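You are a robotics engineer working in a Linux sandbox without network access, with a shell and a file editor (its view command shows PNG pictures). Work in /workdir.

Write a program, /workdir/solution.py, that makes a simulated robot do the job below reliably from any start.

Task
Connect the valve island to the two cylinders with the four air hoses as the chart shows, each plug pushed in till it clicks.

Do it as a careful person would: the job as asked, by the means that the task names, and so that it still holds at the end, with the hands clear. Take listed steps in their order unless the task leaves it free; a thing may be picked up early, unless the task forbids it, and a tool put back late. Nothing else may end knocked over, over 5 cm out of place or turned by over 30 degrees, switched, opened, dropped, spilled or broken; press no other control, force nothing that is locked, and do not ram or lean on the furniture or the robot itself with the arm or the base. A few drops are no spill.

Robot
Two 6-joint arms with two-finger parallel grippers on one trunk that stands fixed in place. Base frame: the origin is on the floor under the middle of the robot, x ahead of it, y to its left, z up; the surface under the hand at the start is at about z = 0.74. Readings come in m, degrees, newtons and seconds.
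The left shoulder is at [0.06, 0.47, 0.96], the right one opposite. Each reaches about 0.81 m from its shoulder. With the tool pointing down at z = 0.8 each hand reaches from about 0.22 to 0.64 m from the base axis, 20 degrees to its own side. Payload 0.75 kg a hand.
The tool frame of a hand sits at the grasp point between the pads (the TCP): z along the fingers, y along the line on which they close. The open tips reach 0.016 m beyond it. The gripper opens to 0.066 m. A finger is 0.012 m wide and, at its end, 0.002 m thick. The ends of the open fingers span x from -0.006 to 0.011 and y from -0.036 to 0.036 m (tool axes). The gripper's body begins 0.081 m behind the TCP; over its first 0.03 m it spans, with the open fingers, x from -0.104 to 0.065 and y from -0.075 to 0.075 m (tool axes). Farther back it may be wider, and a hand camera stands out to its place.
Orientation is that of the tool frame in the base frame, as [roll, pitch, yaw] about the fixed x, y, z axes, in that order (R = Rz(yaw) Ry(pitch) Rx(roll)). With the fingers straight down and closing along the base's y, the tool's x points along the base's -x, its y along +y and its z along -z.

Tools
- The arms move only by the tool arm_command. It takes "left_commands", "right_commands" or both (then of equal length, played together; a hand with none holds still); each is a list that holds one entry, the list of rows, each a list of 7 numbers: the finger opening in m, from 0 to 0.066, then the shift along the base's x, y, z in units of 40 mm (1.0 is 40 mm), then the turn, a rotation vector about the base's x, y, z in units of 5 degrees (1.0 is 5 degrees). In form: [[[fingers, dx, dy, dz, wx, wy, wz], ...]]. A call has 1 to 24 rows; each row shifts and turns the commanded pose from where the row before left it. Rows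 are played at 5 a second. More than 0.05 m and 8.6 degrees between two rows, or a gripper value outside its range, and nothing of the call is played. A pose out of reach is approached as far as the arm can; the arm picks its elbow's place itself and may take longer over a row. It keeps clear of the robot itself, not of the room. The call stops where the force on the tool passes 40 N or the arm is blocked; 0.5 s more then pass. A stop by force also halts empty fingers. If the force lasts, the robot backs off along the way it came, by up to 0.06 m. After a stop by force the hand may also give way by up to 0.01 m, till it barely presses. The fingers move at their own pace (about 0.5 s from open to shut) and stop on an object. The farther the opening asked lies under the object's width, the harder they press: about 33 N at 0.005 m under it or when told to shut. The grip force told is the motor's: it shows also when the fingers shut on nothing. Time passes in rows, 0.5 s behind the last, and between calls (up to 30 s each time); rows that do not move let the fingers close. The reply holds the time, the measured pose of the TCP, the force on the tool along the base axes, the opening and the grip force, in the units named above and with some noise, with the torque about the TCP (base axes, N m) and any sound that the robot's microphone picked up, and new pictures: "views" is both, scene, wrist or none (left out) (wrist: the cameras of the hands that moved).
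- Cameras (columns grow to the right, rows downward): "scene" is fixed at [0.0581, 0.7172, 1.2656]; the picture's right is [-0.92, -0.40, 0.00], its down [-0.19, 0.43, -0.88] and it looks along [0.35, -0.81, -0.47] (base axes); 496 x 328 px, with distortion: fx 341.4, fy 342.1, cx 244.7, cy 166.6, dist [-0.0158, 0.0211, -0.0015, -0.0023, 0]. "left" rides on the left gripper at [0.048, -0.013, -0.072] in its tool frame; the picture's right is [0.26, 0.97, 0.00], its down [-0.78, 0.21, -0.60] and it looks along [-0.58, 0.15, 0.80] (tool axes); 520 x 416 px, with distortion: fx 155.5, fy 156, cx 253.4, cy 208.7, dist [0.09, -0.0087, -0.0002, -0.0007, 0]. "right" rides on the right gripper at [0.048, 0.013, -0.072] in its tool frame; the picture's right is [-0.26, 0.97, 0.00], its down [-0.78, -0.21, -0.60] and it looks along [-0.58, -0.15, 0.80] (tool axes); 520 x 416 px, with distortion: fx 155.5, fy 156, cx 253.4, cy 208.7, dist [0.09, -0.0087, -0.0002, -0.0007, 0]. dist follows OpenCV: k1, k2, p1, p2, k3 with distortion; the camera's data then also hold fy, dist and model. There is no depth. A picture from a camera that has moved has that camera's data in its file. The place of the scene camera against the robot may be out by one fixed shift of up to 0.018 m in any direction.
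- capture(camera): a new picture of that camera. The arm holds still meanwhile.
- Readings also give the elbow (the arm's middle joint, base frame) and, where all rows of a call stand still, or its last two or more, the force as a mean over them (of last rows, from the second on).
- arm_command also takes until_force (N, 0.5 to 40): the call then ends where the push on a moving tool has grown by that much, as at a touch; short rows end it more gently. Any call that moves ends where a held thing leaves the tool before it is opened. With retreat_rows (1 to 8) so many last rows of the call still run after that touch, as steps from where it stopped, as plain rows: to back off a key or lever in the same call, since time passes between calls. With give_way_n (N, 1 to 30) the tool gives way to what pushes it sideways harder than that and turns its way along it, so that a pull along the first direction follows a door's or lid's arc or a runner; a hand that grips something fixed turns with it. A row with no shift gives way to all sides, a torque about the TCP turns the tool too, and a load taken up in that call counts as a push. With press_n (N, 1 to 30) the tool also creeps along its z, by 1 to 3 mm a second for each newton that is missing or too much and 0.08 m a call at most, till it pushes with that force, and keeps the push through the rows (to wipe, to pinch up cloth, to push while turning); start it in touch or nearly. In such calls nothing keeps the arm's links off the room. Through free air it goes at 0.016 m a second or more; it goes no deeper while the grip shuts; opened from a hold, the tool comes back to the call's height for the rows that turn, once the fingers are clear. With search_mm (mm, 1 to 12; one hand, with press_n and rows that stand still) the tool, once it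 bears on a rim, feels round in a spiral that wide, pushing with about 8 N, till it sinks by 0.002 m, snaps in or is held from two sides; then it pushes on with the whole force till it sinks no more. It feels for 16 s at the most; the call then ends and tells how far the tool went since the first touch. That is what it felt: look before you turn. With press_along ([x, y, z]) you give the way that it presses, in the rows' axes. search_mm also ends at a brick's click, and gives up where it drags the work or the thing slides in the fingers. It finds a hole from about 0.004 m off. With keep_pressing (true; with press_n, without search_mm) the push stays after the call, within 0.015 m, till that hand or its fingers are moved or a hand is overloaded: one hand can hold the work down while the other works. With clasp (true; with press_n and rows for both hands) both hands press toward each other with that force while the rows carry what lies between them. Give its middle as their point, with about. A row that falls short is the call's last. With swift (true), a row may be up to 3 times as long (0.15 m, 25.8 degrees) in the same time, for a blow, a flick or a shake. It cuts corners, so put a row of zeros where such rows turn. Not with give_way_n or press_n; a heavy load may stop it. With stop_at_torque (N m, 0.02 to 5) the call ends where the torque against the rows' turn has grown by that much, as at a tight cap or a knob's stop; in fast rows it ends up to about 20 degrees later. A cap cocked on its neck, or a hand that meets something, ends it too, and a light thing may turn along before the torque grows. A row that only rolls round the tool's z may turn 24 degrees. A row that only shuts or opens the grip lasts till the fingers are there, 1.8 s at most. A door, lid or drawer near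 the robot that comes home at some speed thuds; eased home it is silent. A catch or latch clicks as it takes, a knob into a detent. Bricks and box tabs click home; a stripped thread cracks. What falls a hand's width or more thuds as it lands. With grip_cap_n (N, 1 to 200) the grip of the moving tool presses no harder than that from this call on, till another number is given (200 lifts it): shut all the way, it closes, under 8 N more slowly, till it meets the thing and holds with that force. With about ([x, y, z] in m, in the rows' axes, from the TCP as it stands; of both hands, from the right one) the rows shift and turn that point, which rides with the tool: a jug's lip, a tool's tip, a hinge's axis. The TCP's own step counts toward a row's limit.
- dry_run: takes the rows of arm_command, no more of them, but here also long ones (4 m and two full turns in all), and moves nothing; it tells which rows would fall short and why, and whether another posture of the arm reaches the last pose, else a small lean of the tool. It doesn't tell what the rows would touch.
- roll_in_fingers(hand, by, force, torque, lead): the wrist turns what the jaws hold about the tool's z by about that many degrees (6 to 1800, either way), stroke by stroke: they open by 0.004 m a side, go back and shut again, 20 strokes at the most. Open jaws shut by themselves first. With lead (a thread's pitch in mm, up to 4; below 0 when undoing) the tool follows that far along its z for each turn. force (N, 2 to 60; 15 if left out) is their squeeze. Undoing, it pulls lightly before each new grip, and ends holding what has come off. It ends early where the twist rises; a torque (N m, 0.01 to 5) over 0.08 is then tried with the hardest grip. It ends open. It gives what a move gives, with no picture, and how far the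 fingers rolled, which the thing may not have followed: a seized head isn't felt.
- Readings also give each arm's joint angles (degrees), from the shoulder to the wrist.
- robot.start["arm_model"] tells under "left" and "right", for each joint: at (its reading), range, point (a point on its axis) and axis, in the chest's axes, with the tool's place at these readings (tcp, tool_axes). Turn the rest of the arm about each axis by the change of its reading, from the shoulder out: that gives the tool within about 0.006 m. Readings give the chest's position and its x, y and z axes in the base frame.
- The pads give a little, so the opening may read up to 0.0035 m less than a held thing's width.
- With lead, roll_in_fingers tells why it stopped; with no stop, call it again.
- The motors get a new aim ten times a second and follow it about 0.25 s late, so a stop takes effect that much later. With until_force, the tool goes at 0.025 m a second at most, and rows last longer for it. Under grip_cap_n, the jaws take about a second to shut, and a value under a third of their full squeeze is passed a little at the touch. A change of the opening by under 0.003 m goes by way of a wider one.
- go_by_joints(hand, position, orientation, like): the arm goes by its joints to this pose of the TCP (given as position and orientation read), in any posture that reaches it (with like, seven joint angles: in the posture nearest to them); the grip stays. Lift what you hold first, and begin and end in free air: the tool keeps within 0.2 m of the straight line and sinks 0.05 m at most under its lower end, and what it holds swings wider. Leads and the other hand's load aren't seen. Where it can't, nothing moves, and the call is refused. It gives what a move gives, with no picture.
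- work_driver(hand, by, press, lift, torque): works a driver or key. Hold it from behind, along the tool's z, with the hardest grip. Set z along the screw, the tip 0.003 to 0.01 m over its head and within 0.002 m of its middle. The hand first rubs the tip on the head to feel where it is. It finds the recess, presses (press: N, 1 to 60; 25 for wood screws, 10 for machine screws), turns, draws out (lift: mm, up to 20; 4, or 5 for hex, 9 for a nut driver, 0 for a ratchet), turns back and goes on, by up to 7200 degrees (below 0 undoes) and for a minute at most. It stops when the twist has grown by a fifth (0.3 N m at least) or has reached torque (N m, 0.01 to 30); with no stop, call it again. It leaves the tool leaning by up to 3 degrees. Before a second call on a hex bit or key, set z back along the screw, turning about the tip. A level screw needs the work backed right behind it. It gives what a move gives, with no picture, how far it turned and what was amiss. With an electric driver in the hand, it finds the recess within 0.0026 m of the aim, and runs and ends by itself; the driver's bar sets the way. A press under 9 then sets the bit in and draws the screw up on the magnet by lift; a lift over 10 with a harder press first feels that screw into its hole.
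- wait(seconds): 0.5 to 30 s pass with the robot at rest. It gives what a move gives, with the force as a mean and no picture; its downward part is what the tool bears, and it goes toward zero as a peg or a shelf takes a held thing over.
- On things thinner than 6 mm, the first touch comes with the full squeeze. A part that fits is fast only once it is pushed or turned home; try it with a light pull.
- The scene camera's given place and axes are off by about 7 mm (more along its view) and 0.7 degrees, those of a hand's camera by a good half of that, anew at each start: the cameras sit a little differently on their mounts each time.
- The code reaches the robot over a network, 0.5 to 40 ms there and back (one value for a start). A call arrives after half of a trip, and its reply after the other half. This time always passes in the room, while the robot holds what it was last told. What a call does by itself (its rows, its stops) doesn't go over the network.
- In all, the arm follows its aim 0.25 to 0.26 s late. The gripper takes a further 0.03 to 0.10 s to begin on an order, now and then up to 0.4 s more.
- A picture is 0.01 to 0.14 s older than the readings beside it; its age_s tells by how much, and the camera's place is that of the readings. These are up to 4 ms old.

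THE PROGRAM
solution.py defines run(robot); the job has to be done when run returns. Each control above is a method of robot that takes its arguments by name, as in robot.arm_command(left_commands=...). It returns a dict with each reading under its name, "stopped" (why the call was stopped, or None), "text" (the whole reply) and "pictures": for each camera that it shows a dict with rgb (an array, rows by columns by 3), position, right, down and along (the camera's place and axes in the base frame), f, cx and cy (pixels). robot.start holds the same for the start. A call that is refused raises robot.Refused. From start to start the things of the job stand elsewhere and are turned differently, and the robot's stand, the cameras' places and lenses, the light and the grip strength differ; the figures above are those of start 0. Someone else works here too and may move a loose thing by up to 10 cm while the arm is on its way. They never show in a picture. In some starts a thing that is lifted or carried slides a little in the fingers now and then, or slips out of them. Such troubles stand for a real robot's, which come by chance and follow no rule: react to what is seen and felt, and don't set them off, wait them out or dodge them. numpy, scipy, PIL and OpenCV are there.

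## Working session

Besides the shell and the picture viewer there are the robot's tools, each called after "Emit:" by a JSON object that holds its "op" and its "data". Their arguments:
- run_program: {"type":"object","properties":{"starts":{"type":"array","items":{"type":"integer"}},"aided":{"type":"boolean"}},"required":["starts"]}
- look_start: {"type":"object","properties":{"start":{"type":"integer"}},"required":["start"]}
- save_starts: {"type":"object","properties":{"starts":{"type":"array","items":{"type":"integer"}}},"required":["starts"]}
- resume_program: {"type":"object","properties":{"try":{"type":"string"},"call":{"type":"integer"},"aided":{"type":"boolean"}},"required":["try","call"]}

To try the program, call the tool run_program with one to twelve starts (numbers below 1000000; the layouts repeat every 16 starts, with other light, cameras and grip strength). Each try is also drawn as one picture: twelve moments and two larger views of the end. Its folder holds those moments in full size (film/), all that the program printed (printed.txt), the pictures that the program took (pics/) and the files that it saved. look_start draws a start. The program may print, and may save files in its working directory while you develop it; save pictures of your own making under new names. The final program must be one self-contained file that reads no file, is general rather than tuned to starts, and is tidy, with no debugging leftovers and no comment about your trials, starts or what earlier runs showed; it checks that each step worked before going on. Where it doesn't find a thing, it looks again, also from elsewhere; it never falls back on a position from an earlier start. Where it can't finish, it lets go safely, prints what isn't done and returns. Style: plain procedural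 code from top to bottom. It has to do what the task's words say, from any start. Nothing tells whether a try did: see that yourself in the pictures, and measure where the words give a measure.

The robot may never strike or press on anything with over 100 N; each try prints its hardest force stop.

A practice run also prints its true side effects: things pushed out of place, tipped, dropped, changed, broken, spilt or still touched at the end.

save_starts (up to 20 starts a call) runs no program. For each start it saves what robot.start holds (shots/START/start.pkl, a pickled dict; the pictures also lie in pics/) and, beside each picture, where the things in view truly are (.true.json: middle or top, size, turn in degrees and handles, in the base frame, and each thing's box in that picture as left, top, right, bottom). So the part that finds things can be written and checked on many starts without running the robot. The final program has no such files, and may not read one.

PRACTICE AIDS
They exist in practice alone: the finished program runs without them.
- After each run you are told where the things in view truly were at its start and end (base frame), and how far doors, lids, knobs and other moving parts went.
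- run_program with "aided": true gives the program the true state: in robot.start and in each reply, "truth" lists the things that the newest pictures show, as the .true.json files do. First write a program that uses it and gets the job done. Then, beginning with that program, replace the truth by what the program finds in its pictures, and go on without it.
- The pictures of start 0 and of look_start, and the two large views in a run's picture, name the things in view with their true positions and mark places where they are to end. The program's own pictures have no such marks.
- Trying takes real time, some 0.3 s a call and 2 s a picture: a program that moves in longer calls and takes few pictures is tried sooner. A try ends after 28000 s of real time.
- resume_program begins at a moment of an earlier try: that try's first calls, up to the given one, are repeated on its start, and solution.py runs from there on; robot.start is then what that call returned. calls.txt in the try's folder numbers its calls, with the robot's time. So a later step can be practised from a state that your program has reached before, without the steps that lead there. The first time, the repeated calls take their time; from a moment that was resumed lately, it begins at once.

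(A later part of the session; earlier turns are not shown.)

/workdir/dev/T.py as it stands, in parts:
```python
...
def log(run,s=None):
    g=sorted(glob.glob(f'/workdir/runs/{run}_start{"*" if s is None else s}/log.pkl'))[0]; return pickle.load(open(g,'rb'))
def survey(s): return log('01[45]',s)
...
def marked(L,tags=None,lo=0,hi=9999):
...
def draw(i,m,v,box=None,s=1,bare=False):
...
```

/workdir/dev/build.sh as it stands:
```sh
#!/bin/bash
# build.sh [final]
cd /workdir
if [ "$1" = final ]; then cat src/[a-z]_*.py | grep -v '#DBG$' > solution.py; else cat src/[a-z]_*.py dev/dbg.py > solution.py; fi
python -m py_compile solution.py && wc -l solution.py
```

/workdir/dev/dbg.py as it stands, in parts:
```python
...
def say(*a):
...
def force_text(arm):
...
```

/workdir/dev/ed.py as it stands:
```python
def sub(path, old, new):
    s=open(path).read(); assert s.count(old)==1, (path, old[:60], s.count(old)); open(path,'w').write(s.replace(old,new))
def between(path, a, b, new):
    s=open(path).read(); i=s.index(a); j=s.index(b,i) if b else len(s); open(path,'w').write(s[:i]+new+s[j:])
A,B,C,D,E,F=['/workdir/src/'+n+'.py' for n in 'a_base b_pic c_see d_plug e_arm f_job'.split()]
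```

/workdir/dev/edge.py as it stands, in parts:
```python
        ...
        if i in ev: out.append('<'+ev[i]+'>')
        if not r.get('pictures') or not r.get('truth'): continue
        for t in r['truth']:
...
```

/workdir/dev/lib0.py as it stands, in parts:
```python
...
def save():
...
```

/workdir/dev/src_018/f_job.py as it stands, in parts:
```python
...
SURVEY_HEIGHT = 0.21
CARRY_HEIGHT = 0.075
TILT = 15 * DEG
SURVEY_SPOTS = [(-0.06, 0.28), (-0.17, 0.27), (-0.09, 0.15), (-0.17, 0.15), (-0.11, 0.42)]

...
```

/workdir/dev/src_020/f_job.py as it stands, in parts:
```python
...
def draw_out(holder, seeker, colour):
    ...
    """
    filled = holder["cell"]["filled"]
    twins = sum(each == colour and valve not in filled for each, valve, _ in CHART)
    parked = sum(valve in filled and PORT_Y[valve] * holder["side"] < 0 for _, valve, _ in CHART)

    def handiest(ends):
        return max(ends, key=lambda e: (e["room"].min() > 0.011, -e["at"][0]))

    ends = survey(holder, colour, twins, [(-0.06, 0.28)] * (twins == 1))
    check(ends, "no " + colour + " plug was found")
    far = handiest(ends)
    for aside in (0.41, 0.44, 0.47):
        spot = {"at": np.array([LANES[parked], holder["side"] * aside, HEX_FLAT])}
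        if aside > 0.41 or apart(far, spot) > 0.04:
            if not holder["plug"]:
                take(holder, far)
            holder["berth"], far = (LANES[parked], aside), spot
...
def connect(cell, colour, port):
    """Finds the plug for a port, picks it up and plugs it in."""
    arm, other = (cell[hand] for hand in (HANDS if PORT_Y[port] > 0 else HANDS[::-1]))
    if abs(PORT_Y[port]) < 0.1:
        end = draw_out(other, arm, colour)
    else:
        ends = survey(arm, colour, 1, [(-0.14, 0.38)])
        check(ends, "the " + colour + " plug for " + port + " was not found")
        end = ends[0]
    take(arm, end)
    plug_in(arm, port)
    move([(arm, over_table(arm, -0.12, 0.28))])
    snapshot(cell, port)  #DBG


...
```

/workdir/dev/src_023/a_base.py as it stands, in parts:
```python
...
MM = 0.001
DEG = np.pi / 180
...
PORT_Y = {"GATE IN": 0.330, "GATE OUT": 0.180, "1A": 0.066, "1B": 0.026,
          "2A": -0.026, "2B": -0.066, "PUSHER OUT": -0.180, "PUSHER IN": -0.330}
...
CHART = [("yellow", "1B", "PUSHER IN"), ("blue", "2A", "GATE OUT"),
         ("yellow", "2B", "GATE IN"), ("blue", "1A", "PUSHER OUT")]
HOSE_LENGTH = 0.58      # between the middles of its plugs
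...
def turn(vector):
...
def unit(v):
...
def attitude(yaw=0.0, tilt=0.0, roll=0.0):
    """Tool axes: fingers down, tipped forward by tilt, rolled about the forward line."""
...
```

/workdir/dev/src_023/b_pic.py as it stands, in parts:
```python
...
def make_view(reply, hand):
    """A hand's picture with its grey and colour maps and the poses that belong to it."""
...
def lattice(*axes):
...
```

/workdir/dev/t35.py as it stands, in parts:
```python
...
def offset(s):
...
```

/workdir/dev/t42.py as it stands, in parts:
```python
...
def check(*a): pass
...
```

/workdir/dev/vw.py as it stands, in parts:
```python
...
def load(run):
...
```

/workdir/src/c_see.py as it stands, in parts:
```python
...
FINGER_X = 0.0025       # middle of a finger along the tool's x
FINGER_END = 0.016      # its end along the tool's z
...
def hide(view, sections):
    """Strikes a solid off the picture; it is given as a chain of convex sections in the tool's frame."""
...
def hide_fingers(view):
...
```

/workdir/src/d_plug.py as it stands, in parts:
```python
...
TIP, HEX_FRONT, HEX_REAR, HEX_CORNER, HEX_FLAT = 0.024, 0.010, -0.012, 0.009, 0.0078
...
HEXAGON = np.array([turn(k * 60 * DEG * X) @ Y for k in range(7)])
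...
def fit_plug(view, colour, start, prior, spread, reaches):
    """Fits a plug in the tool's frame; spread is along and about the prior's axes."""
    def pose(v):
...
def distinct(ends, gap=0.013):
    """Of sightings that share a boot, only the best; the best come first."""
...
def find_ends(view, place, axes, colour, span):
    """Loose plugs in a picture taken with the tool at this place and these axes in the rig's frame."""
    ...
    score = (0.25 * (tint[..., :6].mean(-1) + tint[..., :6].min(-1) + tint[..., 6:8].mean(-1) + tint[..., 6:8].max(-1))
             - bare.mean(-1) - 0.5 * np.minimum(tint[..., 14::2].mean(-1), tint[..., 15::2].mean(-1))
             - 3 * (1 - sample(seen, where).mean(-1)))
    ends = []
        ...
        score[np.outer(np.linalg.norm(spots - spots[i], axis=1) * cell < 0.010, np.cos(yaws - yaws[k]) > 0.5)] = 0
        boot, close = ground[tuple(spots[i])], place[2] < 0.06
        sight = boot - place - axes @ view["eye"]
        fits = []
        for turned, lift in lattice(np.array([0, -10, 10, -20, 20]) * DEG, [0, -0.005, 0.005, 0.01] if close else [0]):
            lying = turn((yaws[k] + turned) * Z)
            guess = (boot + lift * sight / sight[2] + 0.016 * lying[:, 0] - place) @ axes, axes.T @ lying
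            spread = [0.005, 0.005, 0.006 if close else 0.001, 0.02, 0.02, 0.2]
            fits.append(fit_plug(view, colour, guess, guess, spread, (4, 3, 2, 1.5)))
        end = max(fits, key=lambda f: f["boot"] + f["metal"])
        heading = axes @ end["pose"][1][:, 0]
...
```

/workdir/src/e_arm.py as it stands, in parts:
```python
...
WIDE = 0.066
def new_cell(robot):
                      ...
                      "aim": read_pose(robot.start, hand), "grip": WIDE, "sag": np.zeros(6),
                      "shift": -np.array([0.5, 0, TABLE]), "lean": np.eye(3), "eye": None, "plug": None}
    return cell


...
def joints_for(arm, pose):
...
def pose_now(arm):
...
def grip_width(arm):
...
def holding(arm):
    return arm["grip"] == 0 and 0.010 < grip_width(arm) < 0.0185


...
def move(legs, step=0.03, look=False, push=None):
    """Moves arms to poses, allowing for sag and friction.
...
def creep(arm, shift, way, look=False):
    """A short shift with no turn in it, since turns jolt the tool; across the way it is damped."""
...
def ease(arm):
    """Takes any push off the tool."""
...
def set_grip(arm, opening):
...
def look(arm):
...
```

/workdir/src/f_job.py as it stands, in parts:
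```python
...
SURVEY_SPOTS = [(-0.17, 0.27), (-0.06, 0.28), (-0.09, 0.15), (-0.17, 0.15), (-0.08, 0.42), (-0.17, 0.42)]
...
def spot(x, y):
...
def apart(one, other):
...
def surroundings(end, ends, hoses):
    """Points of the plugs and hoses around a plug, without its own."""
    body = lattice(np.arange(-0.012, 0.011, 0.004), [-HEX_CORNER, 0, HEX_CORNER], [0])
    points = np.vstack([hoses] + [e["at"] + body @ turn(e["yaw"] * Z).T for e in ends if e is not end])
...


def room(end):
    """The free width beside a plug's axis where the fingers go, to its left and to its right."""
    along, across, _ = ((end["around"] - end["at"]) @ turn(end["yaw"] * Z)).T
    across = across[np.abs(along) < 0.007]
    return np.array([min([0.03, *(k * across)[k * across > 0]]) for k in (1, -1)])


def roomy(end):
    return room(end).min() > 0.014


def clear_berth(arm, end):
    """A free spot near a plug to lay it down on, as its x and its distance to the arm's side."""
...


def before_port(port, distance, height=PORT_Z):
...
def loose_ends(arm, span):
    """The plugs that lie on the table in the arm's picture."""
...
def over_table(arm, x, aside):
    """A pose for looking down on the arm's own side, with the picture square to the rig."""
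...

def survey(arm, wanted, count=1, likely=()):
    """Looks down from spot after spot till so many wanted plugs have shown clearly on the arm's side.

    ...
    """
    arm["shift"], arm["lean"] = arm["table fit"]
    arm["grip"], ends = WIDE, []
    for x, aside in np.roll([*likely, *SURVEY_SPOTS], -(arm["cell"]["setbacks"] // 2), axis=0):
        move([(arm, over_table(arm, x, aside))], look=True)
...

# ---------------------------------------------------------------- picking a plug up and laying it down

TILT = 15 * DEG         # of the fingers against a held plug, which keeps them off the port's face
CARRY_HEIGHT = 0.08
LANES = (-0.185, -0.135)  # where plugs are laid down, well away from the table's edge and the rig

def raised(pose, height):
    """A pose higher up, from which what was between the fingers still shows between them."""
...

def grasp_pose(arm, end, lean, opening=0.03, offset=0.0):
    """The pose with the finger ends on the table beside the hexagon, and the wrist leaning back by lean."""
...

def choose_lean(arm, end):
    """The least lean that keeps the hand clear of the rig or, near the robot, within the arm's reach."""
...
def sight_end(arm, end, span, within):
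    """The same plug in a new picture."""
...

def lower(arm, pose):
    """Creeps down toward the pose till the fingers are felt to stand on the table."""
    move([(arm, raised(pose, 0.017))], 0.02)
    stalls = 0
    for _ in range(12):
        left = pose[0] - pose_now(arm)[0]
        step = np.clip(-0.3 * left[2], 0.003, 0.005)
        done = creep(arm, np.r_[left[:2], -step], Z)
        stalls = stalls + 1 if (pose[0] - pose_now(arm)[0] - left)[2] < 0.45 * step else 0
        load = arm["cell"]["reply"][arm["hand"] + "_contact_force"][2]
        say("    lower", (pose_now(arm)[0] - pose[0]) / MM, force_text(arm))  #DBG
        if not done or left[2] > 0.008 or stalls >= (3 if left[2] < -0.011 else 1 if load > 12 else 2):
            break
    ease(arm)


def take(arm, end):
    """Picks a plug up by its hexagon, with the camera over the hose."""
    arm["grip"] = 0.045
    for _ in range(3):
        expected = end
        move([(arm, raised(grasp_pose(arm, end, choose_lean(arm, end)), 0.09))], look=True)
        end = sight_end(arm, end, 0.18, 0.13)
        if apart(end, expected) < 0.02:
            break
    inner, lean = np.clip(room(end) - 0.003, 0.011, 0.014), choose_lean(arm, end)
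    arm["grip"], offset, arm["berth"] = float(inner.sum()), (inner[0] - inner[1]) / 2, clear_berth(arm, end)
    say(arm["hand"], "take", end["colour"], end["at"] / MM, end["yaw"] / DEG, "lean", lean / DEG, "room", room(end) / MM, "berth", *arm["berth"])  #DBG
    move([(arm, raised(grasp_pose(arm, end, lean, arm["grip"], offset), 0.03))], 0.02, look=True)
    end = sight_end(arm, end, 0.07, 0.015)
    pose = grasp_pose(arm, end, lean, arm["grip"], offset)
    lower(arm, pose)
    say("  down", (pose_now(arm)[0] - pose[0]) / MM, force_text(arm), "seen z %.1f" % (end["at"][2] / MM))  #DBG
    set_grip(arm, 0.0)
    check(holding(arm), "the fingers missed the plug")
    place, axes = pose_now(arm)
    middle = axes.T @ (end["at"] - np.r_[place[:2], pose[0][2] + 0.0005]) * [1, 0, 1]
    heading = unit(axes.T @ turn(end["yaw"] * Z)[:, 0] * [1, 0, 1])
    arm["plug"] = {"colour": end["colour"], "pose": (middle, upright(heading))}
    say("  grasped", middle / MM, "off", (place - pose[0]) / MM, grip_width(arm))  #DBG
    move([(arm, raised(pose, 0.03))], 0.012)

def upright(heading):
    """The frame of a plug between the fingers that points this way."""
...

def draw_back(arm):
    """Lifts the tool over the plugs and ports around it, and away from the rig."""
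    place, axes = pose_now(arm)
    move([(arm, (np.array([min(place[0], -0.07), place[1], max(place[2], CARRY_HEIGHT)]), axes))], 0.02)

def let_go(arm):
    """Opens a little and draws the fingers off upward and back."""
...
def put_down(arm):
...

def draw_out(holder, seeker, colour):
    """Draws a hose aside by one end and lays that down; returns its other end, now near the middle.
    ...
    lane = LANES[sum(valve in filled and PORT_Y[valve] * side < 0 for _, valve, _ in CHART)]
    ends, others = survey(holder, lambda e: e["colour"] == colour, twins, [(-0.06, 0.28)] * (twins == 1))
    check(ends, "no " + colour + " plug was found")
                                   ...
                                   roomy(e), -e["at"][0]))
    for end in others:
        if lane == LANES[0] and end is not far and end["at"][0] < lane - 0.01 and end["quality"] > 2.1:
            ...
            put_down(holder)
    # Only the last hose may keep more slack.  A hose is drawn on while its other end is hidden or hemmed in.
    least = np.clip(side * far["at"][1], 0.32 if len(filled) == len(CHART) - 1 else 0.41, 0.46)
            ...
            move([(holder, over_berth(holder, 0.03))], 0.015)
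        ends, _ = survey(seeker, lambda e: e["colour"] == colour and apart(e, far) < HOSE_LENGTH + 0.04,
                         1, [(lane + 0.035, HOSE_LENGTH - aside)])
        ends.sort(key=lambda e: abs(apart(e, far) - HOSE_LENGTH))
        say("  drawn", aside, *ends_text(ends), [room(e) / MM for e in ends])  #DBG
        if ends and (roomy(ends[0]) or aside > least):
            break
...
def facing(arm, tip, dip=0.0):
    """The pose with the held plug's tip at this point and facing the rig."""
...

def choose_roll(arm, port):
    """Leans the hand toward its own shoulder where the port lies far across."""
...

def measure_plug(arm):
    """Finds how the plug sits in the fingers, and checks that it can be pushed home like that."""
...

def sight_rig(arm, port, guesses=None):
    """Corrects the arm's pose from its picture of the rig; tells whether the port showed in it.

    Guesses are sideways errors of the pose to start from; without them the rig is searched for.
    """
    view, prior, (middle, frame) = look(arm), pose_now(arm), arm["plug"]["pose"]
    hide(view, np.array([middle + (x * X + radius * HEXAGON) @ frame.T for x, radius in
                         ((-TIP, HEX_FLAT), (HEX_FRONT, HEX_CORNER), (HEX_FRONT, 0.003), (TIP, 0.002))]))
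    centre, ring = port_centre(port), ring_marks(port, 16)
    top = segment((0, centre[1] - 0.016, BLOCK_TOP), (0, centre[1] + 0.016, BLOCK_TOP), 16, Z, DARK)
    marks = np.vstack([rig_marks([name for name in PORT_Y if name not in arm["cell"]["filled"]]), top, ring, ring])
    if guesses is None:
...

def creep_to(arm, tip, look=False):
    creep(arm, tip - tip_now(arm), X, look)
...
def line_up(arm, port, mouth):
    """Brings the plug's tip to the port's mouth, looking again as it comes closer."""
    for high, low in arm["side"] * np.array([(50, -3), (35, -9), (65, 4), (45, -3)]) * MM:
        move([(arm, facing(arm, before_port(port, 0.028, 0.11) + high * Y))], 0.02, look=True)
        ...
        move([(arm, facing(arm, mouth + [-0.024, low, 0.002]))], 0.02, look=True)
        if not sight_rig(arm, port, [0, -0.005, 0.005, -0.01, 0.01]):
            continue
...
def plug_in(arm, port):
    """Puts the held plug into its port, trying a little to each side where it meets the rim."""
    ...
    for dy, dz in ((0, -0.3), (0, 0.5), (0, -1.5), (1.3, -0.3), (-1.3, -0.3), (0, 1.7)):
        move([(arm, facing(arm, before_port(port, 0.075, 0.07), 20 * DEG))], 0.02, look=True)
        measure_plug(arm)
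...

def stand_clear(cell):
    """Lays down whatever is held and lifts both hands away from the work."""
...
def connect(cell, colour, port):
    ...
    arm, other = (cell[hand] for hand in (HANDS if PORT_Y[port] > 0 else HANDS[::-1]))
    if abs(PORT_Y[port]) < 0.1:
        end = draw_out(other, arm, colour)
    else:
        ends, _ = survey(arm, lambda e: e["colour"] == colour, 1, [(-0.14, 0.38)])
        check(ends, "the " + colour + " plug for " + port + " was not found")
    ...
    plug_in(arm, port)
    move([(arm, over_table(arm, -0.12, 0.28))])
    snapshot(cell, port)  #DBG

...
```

```bash
cd /workdir; python dev/tr.py 026 31 65 80 "rig [,creep" | cut -c1-170; grep -n -B3 -A3 "stopped:.*40 N" runs/026_start30/trace.txt | cut -c1-150; python dev/tr.py 026 26 186 192 | cut -c1-200;  python dev/tr.py 026 28 310 335 | cut -c1-200; cat runs/026_start*/trace.txt | grep -c " boot \["; cat runs/026_start*/trace.txt | grep " try " | awk '{print $(NF-8),$(NF-7)}' | sort | uniq -c | sort -rn | head
```

```text
[65] left sees b(-201 201 8.1 y81 q2.7 m0.8) y(-244 362 7.6 y86 q2.6 m0.8)
[66] left sees b(-91 200 8.0 y88 q2.7 m0.8) y(-42 -8 8.0 y98 q1.7 m0.2)
[67] left sees y(-252 365 7.9 y83 q2.6 m0.8)
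[67] left take yellow [-252.5 365.7 7.9] 83.4 lean -20 room [30. 30.] berth -0.15 0.366
[68] left sees y(-251 374 -0.9 y82 q2.1 m0.5) y(-238 329 16.4 y-69 q1.9 m0.2)
[70] lower [2.2 -0.1 12.] F[2 -2 4]
[71] lower [2.6 0.3 11.2] F[3 -3 19]
[72] lower [2.8 0.4 11.1] F[2 -1 30]
[73] stopped: stopped in row 2 (left hand):  53 N 
[73] lower [2.3 -0. 11.1] F[-3 0 7]
[74] down [2.1 0.2 11.2] F[0 -3 3] seen z -0.9
[75] grasped [-0.1 0. 15.8] off [1.8 0.8 11.4] 0.0146
[79] lower [-2.1 1.6 9.3] F[-1 1 3]
[80] lower [-3.1 1.5 4.4] F[-2 2 4]
53-[59]    push 20 [ 9.7 -0.7 -1.1] F[-26  15   2] 0.0145 False
54-[60]    push 22 [ 9.8 -0.9 -1.2] F[-27  18   3] 0.0145 False
55-[61]    push 24 [11.3 -0.8 -1.1] F[-25  14   4] 0.0145 False
56:[62] stopped: stopped in row 2 (left hand): the force on the tool passed its limit at 40 N (the readings are from after the stop); the commanded po
57-[62]    push 24 [10.8 -0.1 -0.8] F[-9 10  2] 0.0145 False
58-[67]     creep [-1.2 -0.1  0.9]
59-[68]     creep [-0.3  1.5  2. ]
[186] left sees b(-111 202 7.7 y93 q2.6 m0.8) y(-137 438 8.2 y100 q2.6 m0.8) y(-19 11 7.9 y0 q2.3 m0.6)
[187] right sees b(-67 -389 7.7 y-88 q2.7 m0.8) b(-105 -12 7.7 y-130 q1.6 m0.1) y(-98 -145 7.5 y-81 q2.6 m0.7) y(109 -79 7.7 y22 q1.9 m0.6) y(-80 68 7.8 y87 q1.6 m0.4) y(94 -115 8.1 y-68 q1.6 m0.3)
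[187] drawn 0.438 y(-98 -145 7.5 y-81 q2.6 m0.7) [array([29., 30.])]
[188] right sees y(-97 -151 7.9 y-80 q2.4 m0.6)
[188] right take yellow [-97.6 -151. 7.9] -80.6 lean 0 room [30. 30.] berth -0.1 0.151
[189] right sees y(-97 -108 24.1 y80 q1.8 m0.1)
[189] FAILED a plug was no longer where it had been seen
[311] left sees y(-8 4 8.1 y96 q1.8 m0.3)
[312] left sees b(-182 399 7.9 y65 q2.7 m0.8) y(109 108 8.1 y85 q1.7 m0.4) y(129 73 7.5 y-5 q1.6 m0.4)
[313] left sees
[314] left sees y(116 88 7.9 y-16 q1.6 m0.5)
[315] left sees b(-186 400 7.8 y65 q2.7 m0.8) y(24 9 7.7 y6 q2.1 m0.3) y(125 89 7.7 y-21 q1.8 m0.5) y(81 106 7.9 y-166 q1.6 m0.4)
[316] left sees b(-177 400 7.7 y66 q2.3 m0.7)
[317] left sees b(-178 401 7.8 y64 q2.6 m0.7)
[318] left sees b(10 -9 7.8 y-3 q1.8 m0.3) y(9 59 7.4 y1 q2.0 m0.4) y(-3 89 7.7 y95 q1.7 m0.4)
[319] left sees
[319] FAILED a plug was no longer where it had been seen
[324] left sees y(-8 4 8.2 y96 q2.0 m0.3)
[325] left sees b(-182 399 8.0 y66 q2.7 m0.8) y(102 114 7.8 y91 q1.7 m0.4) y(126 74 7.7 y-6 q1.6 m0.4)
[326] left sees
[327] left sees y(117 86 7.9 y-17 q1.6 m0.5) y(102 125 7.9 y72 q1.6 m0.3)
[328] left sees b(-185 400 7.8 y65 q2.7 m0.8) y(26 9 7.6 y7 q2.1 m0.3) y(125 90 7.6 y-23 q1.9 m0.5) y(107 127 7.8 y85 q1.6 m0.3)
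[329] left sees b(-177 400 7.6 y66 q2.4 m0.7)
[330] left sees b(-177 401 7.7 y65 q2.7 m0.7)
[331] left sees b(0 11 7.8 y80 q1.6 m0.3) y(10 58 7.6 y3 q2.0 m0.4)
[331] FAILED a plug was no longer where it had been seen
6
     17 IN 0
     16 OUT 0
     15 1B 0
     10 2A 0
      9 2B 0
      8 1A 0
      1 1.3 -0.3
      1 0.5 error
      1 0 0.5
      1 0 -1.5
```

```bash
cd /workdir; python - <<'E'
import sys; sys.path.insert(0,'dev')
from T import *
ims=[]
for s,i in ((26,188),(26,189),(31,68),(19,160)):
    L=log('026',s)
    for j,m,v in marked(L,['ends'],i,i):
        ims.append((draw(j,m,v,(170,120,350,300),2,True),draw(j,m,v,(170,120,350,300),2)))
cv2.imwrite('v/a.png',np.vstack([np.hstack([a for a,b in ims]),np.hstack([b for a,b in ims])]))
E
grep -E "^\[(189)\]" runs/026_start26/trace.txt; grep -E "^\[(159|160)\]" runs/026_start19/trace.txt
```

```text
[189]       right sees y(-97 -108 24.1 y80 q1.8 m0.1)
[189] FAILED a plug was no longer where it had been seen
[159]       right sees b(-82 -152 7.5 y-105 q2.6 m0.7) y(-101 -171 7.3 y-90 q2.7 m0.8)
[159] right take yellow [-101.9 -171.9    7.3] -90.6 lean 0 room [30. 30.] berth -0.13 0.172
[160]       right sees b(-81 -153 8.1 y-105 q2.5 m0.6) y(-101 -173 6.9 y-90 q2.6 m0.6) y(-71 -153 2.3 y19 q1.1 m0.1)
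```

View /workdir/v/a.png

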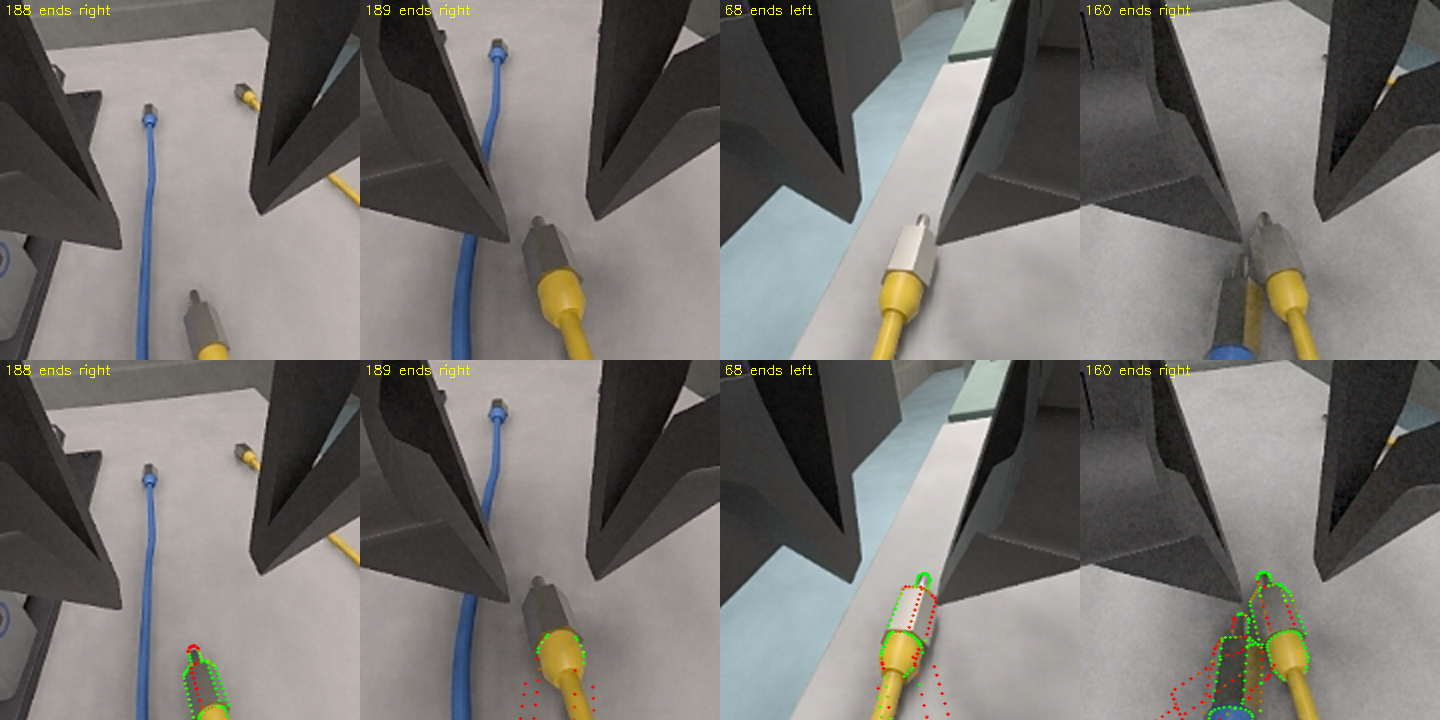

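```bash
cd /workdir; python - <<'E'
import sys; sys.path.insert(0,'dev')
from T import *
import T
L=log('026',26)
j,m,v=next(marked(L,['ends'],189,189))
print(m['now'][0], [t['centre'] for t in L[189]['truth'] if t['name']=='hose plug'], L[189]['right_position'])
T.distinct=lambda e,gap=0:e
for dz in (0,-0.005,-0.01,-0.015):
    E=T.find_ends(v,m['now'][0]+dz*Z,m['now'][1],'yellow',0.07)
    print(dz,[((e['at']*1000).round(1),int(e['yaw']/DEG),round(e['quality']-e['boot']-e['metal'],2),round(e['boot'],2),round(e['metal'],2)) for e in E])
import re,glob
z=[float(x) for f in glob.glob('runs/02[36]_start*/trace.txt') for x in re.findall(r'seen z (\S+)',open(f).read())]
print(np.percentile(z,[0,2,10,50,90,98,100]))
E
```

```text
[-0.1  -0.15  0.05] [[0.423, 0.239, 0.748], [0.449, -0.34, 0.748], [0.399, 0.471, 0.748], [0.421, -0.099, 0.749], [0.505, 0.024, 0.788], [0.504, 0.076, 0.788], [0.337, -0.365, 0.748]] [0.4202, -0.1052, 0.7858]
0 [(array([ -97.4, -150.6,   14.9]), -80, np.float64(1.0), np.float64(0.43), np.float64(0.31)), (array([ -97.2, -108.6,   24.1]), 80, np.float64(0.87), np.float64(0.83), np.float64(0.09)), (array([-111.7, -122.7,   10.5]), 129, np.float64(0.86), np.float64(0.61), np.float64(0.09)), (array([ -81.4, -134.4,   11.3]), 7, np.float64(0.73), np.float64(0.4), np.float64(0.15))]
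-0.005 [(array([ -97.4, -150.6,    9.8]), -80, np.float64(1.0), np.float64(0.42), np.float64(0.31)), (array([ -96.6, -107.9,   20.2]), 79, np.float64(0.87), np.float64(0.84), np.float64(0.09)), (array([-112.8, -115.3,   16. ]), 130, np.float64(0.81), np.float64(0.7), np.float64(0.07)), (array([ -81.8, -134.3,    7.9]), 3, np.float64(0.65), np.float64(0.42), np.float64(0.16))]
-0.01 [(array([ -97.7, -148.2,    5.5]), -79, np.float64(1.0), np.float64(0.96), np.float64(0.31)), (array([ -96.6, -108. ,   15.1]), 79, np.float64(0.87), np.float64(0.84), np.float64(0.1)), (array([-113.6, -108.9,   20.4]), 131, np.float64(0.73), np.float64(0.79), np.float64(0.03))]
-0.015 [(array([ -97.7, -148.1,    0.5]), -79, np.float64(0.99), np.float64(0.96), np.float64(0.31)), (array([ -96.6, -108. ,   10.2]), 78, np.float64(0.81), np.float64(0.84), np.float64(0.09)), (array([-113.9, -106.6,   18.7]), 131, np.float64(0.68), np.float64(0.81), np.float64(0.04))]
[-0.9   2.97  4.76  9.3  12.6  14.63 17.3 ]
```

```bash
cd /workdir; cat > dev/t43.py <<'E'
import sys,time,glob,re; sys.path.insert(0,'dev')
import T
from T import *
if not os.path.exists('dev/close.pkl'):
    D=[]
    for f in sorted(glob.glob('runs/02[36]_start*')):
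        L=pickle.load(open(f+'/log.pkl','rb')); tk={int(m[1]):(m[2],[float(x) for x in m[3].split()]) for m in re.finditer(r'\[(\d+)\] \w+ take (\w+) \[(.*?)\]',open(f+'/trace.txt').read())}
        for i,r in enumerate(L):
            for m in r['marks']:
                if m['tag']=='ends' and i-1 in tk and m['now'][0][2]<0.075:
                    rr={k:v for k,v in r.items() if k not in('marks','text')}; rr['pictures']={m['hand']:r['pictures'][m['hand']]}
                    D.append((f[5:]+' %d'%i,rr,m['hand'],m['eye'],m['now'],tk[i-1]))
    pickle.dump(D,open('dev/close.pkl','wb'))
D=pickle.load(open('dev/close.pkl','rb'))
s=open('src/d_plug.py').read()
V={'a':[],
 'b':[('guess, guess, spread, (4, 3, 2, 1.5)))','guess, guess, spread, (7, 4, 3, 2, 1.5) if close else (4, 3, 2, 1.5)))')],
 'c':[('guess, guess, spread, (4, 3, 2, 1.5)))','guess, guess, spread, (7, 4, 3, 2, 1.5) if close else (4, 3, 2, 1.5)))'),('0.001, 0.02, 0.02, 0.2]','0.001, 0.2 if close else 0.02, 0.02, 0.2]')],
 'd':[('guess, guess, spread, (4, 3, 2, 1.5)))','guess, guess, spread, (7, 4, 3, 2, 1.5) if close else (4, 3, 2, 1.5)))'),('0.001, 0.02, 0.02, 0.2]','0.001, 0.2 if close else 0.02, 0.02, 0.2]'),
      ('for turned, lift in lattice(np.array([0, -10, 10, -20, 20]) * DEG, [0, -0.005, 0.005, 0.01] if close else [0]):','for turned, lift, roll in (lattice(np.array([0, -12, 12]) * DEG, [0, -0.006, 0.006, 0.012], [0, 30 * DEG]) if close else lattice(np.array([0, -10, 10, -20, 20]) * DEG, [0], [0])):'),('lying = turn((yaws[k] + turned) * Z)','lying = turn((yaws[k] + turned) * Z) @ turn(roll * X)')],
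}
for name in sys.argv[1]:
    t=s.replace('place[2] < 0.06','place[2] < 0.075')
    for a,b in V[name]: assert a in t; t=t.replace(a,b)
    exec(t,T.__dict__); R=[]; t0=time.time()
    for tag,r,h,eye,now,(col,at) in D:
        v=make_view(r,h); v['eye']=eye; hide_fingers(v)
        E=[e for e in T.find_ends(v,now[0],now[1],col,0.07) if np.linalg.norm(e['at'][:2]*1000-at[:2])<15]
        e=max(E,key=lambda e:e['quality']) if E else None
        R.append([e['boot'],e['metal'],e['quality'],*(e['at']*1000),e['yaw']/DEG] if e else [0]*7)
    R=np.array(R); np.save('/tmp/r43%s.npy'%name,R)
    print(name,len(R),'t %.2f'%((time.time()-t0)/len(R)),'boot',np.percentile(R[:,0],[1,5,25,50]),'metal',np.percentile(R[:,1],[1,5,25,50]),'missed',[D[i][0] for i in np.nonzero((R[:,2]<1.7)|(R[:,1]<0.2))[0]])
E
python dev/t43.py "" ; (python dev/t43.py ad > /tmp/o1 & python dev/t43.py bc > /tmp/o2; wait); cat /tmp/o1 /tmp/o2
```

```text
a 239 t 0.67 boot [0.43 0.71 0.84 0.88] metal [0.24 0.37 0.53 0.65] missed ['026_start26 189']
d 239 t 1.00 boot [0.77 0.81 0.86 0.92] metal [0.35 0.43 0.59 0.69] missed []
b 239 t 0.81 boot [0.72 0.81 0.86 0.91] metal [0.33 0.42 0.54 0.66] missed []
c 239 t 0.85 boot [0.75 0.81 0.86 0.92] metal [0.37 0.44 0.59 0.69] missed []
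```

```bash
cd /workdir; cp -r src dev/src_026; cat > /tmp/e2.py <<'E'
exec(open('/workdir/dev/ed.py').read())
sub(D,'place[2] < 0.06','place[2] < 0.075')
sub(D,'''            spread = [0.005, 0.005, 0.006 if close else 0.001, 0.02, 0.02, 0.2]
            fits.append(fit_plug(view, colour, guess, guess, spread, (4, 3, 2, 1.5)))
''','''            spread = [0.005, 0.005, 0.006, 0.2, 0.02, 0.2] if close else [0.005, 0.005, 0.001, 0.02, 0.02, 0.2]
            fits.append(fit_plug(view, colour, guess, guess, spread, (7, 4, 3, 2, 1.5)[not close:]))
''')
sub(F,'''    body = lattice(np.arange(-0.012, 0.011, 0.004), [-HEX_CORNER, 0, HEX_CORNER], [0])''',
      '''    body = lattice(np.arange(-0.014, 0.011, 0.004), [-HEX_CORNER, 0, HEX_CORNER], [HEX_FLAT])''')
between(F,'def room(end)','def clear_berth','''def room(end):
    """The free width beside a plug's axis where the fingers go, to its left and to its right."""
    along, across, _ = ((end["around"] - end["at"]) @ turn(end["yaw"] * Z)).T
    across = across[(along < 0.005) & (along > -0.004 - end["around"][:, 2])]
    return np.array([min([0.03, *(k * across)[k * across > 0]]) for k in (1, -1)])


def roomy(end):
    return room(end).min() > 0.012


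''')
sub(F,'LANES = (-0.185, -0.135) ','LANES = (-0.175, -0.135) ')
between(F,'def grasp_pose','def choose_lean','''def grasp_pose(arm, end, lean, opening=0.03, offset=(0, 0, 0)):
    """The pose with the finger ends on the table beside a plug, and the wrist leaning back by lean."""
    for yaw in end["yaw"] - arm["side"] * np.arange(0, 60, 3) * DEG:
        axes = attitude(yaw, TILT + lean * max(np.cos(yaw), 0), -lean * np.sin(yaw))
        corners = lattice([-0.005, 0.005], [-opening / 2 - 0.001, opening / 2 + 0.001], [0]) @ axes.T
        depth = (HEX_FLAT + corners[:, 2].min()) / -axes[2, 2]
        place = end["at"] + turn(end["yaw"] * Z) @ offset + axes @ [-FINGER_X, 0, depth - FINGER_END]
        if abs(joints_for(arm, (place, axes))[5]) < 163 * DEG:
            break
    return place, axes


''')
between(F,'def lower','def upright','''def lower(arm, pose):
    """Creeps down toward the pose till the fingers are felt to stand on the table."""
    move([(arm, raised(pose, 0.017))], 0.02)
    stalls = 0
    for _ in range(12):
        left = pose[0] - pose_now(arm)[0]
        step = np.clip(-0.3 * left[2], 0.003, 0.005)
        done = creep(arm, np.r_[left[:2], -step], Z)
        stalls = stalls + 1 if (pose[0] - pose_now(arm)[0] - left)[2] < 0.45 * step else 0
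        load = arm["cell"]["reply"][arm["hand"] + "_contact_force"][2]
        say("    lower", (pose_now(arm)[0] - pose[0]) / MM, force_text(arm))  #DBG
        near = left[2] > -0.011
        if not done or left[2] > 0.008 or stalls > 2 - near or stalls and load > (12 if near else 18):
            break
    ease(arm)


def hover(arm, end):
    """Brings the hand over a plug, with the camera over the hose, and follows the plug if it was moved."""
    arm["grip"] = 0.045
    for _ in range(3):
        expected = end
        move([(arm, raised(grasp_pose(arm, end, choose_lean(arm, end)), 0.09))], look=True)
        end = sight_end(arm, end, 0.18, 0.13)
        if apart(end, expected) < 0.02:
            break
    arm["berth"] = clear_berth(arm, end)
    say(arm["hand"], "take", end["colour"], end["at"] / MM, end["yaw"] / DEG, "lean", choose_lean(arm, end) / DEG, "room", room(end) / MM, "berth", *arm["berth"])  #DBG
    return end


def grasp(arm, end, opening, offset):
    """Closes the fingers on a plug, at an offset from its middle, and lifts it."""
    lean, arm["grip"] = choose_lean(arm, end), 0.028
    move([(arm, raised(grasp_pose(arm, end, lean, opening), 0.03))], 0.02, look=True)
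    end = sight_end(arm, end, 0.07, 0.015)
    pose, arm["grip"] = grasp_pose(arm, end, lean, opening, offset), opening
    lower(arm, pose)
    say("  down", (pose_now(arm)[0] - pose[0]) / MM, force_text(arm), "seen z %.1f" % (end["at"][2] / MM))  #DBG
    set_grip(arm, 0.0)
    place, axes = pose_now(arm)
    middle = axes.T @ (end["at"] - np.r_[place[:2], pose[0][2] + 0.0005]) * [1, 0, 1]
    heading = unit(axes.T @ turn(end["yaw"] * Z)[:, 0] * [1, 0, 1])
    arm["plug"] = {"colour": end["colour"], "pose": (middle, upright(heading))}
    say("  grasped", middle / MM, "off", (place - pose[0]) / MM, grip_width(arm))  #DBG
    check(holding(arm), "the fingers missed the plug")
    move([(arm, raised(pose, 0.03))], 0.012)


def take(arm, end):
    """Picks a plug up by its hexagon.  One that is hemmed in is first drawn clear by its nipple."""
    end = hover(arm, end)
    if not roomy(end):
        grasp(arm, end, 0.012, [0.023, 0, 0])
        x, aside = arm["berth"]
        put_down(arm)
        end = hover(arm, dict(spot(x, arm["side"] * aside), colour=end["colour"], yaw=arm["side"] * 90 * DEG))
    inner = np.clip(room(end) - 0.003, 0.011, 0.014)
    grasp(arm, end, float(inner.sum()), [-0.004, (inner[0] - inner[1]) / 2, 0])


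''')
sub(E,'0.010 < grip_width(arm) < 0.0185','0.002 < grip_width(arm) < 0.0185')
sub(F,'''def draw_out(holder''','''def bring_forward(arm):
    """Lays plugs that lie near the table's edge farther in, before a hose can drag them over it."""
    cell = arm["cell"]
    drawn = any(PORT_Y[valve] * arm["side"] < 0 and valve in cell["filled"] for _, valve, _ in CHART)
    for end in look_down(arm, -0.15, 0.33):
        if end["quality"] > 2.1 and (cell["heading"].T @ (end["at"] - arm["table fit"][0]))[0] < EDGE_ZONE:
            take(arm, end)
            if drawn and arm["berth"][1] > 0.28:
                arm["berth"] = LANES[0], 0.42
            put_down(arm)


def draw_out(holder''')
sub(F,'''CARRY_HEIGHT = 0.08
''','''CARRY_HEIGHT = 0.075
EDGE_ZONE = 0.245       # ahead of the robot's middle; the table's edge is close behind
''')
between(F,'def survey','# ---------------------------------------------------------------- picking','''def look_down(arm, x, aside):
    """The plugs on the arm's own side, as seen from over this spot."""
    arm["shift"], arm["lean"] = arm["table fit"]
    arm["grip"] = WIDE
    move([(arm, over_table(arm, x, aside))], look=True)
    return [e for e in loose_ends(arm, 0.3) if arm["side"] * (e["at"][1] + 0.12 * np.sin(e["yaw"])) > 0]


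def survey(arm, wanted, count=1, likely=()):
    """Looks down from spot after spot till so many wanted plugs have shown clearly."""
    ends = []
    for x, aside in np.roll([*likely, *SURVEY_SPOTS], -arm["cell"]["setbacks"], axis=0):
        ends = distinct(ends + [e for e in look_down(arm, x, aside) if wanted(e)], 0.015)
        if sum(e["quality"] > 2.1 for e in ends) >= count:
            return [e for e in ends if e["quality"] > 2.1]
    return ends[:count]


''')
sub(F,'ends, others = survey(holder','ends = survey(holder')
between(F,'    for end in others:','    # Only the last hose','')
sub(F,'while its other end is hidden or hemmed in.','while its other end is hidden.')
sub(F,'ends, _ = survey(seeker, lambda e: e["colour"] == colour and apart(e, far) < HOSE_LENGTH + 0.04,\n                         1,','ends = survey(seeker, lambda e: e["colour"] == colour and apart(e, far) < HOSE_LENGTH + 0.04,\n                      1,')
sub(F,'if ends and (roomy(ends[0]) or aside > least):','if ends:')
sub(F,'ends, _ = survey(arm,','ends = survey(arm,')
between(F,'def choose_roll','def measure_plug','')
between(F,'def sight_rig','    centre, ring =','''def sight_rig(arm, port, guesses=None):
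    """Corrects the arm's pose from its picture of the rig; tells whether the port showed in it.

    Guesses are sideways errors of the pose to start from; without them the rig is searched for.
    """
    view, prior = look(arm), pose_now(arm)
    if arm["plug"]:
        middle, frame = arm["plug"]["pose"]
        hide(view, np.array([middle + (x * X + radius * HEXAGON) @ frame.T for x, radius in
                             ((-TIP, HEX_FLAT), (HEX_FRONT, HEX_CORNER), (HEX_FRONT, 0.003), (TIP, 0.002))]))
''')
sub(F,'''def creep_to''','''def sight_port(arm, port):
    """Finds, with the hand still empty, how the arm's readings err in front of a port.

    Where the port lies far across, the hand leans toward its own shoulder.
    """
    for roll in np.arange(0, 36, 5) * DEG:
        arm["roll"] = -arm["side"] * roll
        axes = attitude(0, TILT, arm["roll"])
        if joints_for(arm, (before_port(port, 0.012) - 0.006 * axes[:, 2], axes))[2] > 50 * DEG:
            break
    arm["grip"] = WIDE
    for distance, aside in ((0.06, 0), (0.08, 0.02), (0.06, -0.02)):
        move([(arm, (before_port(port, distance, 0.11) + aside * Y, axes))], look=True)
        if sight_rig(arm, port):
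            arm["port fit"] = arm["shift"], arm["lean"]
            arm["shift"], arm["lean"] = arm["table fit"]
            return
    check(False, "the port " + port + " was not found")


def creep_to''')
between(F,'    for high, low in','        if not sight_rig(arm, port, [0, -0.005','''    for aside in arm["side"] * np.array([-3, -10, 5]) * MM:
        move([(arm, facing(arm, mouth + [-0.024, aside, 0.002]))], 0.02, look=True)
''')
sub(F,'''    draw_back(arm)
    choose_roll(arm, port)
''','''    draw_back(arm)
    arm["shift"], arm["lean"] = arm["port fit"]
    move([(arm, facing(arm, before_port(port, 0.06, 0.065), 20 * DEG))], 0.02)
''')
sub(F,'before_port(port, 0.075, 0.07), 20 * DEG','before_port(port, 0.06, 0.045), 20 * DEG')
sub(F,'''    if abs(PORT_Y[port]) < 0.1:
        end = draw_out''','''    for each in (other, arm) if cell["filled"] else (other,):
        if cell["setbacks"] % 3 < 2:
            bring_forward(each)
    if abs(PORT_Y[port]) < 0.1:
        end = draw_out''')
sub(F,'''    take(arm, end)
    plug_in(arm, port)
''','''    sight_port(arm, port)
    take(arm, end)
    plug_in(arm, port)
''')
sub(F,'''    move([(arm, over_table(arm, -0.12, 0.28))])
''','''    arm["shift"], arm["lean"] = arm["table fit"]
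    move([(arm, over_table(arm, -0.15, 0.33))])
''')
E
python /tmp/e2.py && dev/build.sh; sed -n '/^def connect/,/^def run/p' src/f_job.py
```

```text
1332 solution.py
def connect(cell, colour, port):
    """Finds the plug for a port, picks it up and plugs it in."""
    arm, other = (cell[hand] for hand in (HANDS if PORT_Y[port] > 0 else HANDS[::-1]))
    for each in (other, arm) if cell["filled"] else (other,):
        if cell["setbacks"] % 3 < 2:
            bring_forward(each)
    if abs(PORT_Y[port]) < 0.1:
        end = draw_out(other, arm, colour)
    else:
        ends = survey(arm, lambda e: e["colour"] == colour, 1, [(-0.14, 0.38)])
        check(ends, "the " + colour + " plug for " + port + " was not found")
        end = ends[0]
    sight_port(arm, port)
    take(arm, end)
    plug_in(arm, port)
    arm["shift"], arm["lean"] = arm["table fit"]
    move([(arm, over_table(arm, -0.15, 0.33))])
    snapshot(cell, port)  #DBG


def run(robot):
```

```bash
cd /workdir; cat > /tmp/e3.py <<'E'
exec(open('/workdir/dev/ed.py').read())
sub(E,'0.002 < grip_width(arm) < 0.0185','arm["thinnest"] < grip_width(arm) < 0.0185')
sub(E,'''"lean": np.eye(3), "eye": None, "plug": None}''','''"lean": np.eye(3), "eye": None, "plug": None,
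                      "thinnest": 0.0}''')
sub(F,'''    say("  grasped", middle''','''    arm["thinnest"] = 0.002 if offset[0] > HEX_FRONT else 0.010
    say("  grasped", middle''')
sub(F,'''    move([(arm, facing(arm, before_port(port, 0.06, 0.065), 20 * DEG))], 0.02)
''','')
sub(F,'before_port(port, 0.06, 0.045), 20 * DEG','before_port(port, 0.07, 0.055), 20 * DEG')
sub(F,'''    arm["shift"], arm["lean"] = arm["table fit"]
    move([(arm, over_table(arm, -0.15, 0.33))])
''','''    step_aside(arm)
''')
sub(F,'''def stand_clear(cell):''','''def step_aside(arm):
    arm["shift"], arm["lean"] = arm["table fit"]
    move([(arm, over_table(arm, -0.15, 0.33))], push=0)


def stand_clear(cell):''')
sub(F,'''        ease(arm)
        let_go(arm)
''','''        ease(arm)
        let_go(arm)
        if "table fit" in arm:
            step_aside(arm)
''')
E
python /tmp/e3.py && dev/build.sh
```

```text
1339 solution.py
```

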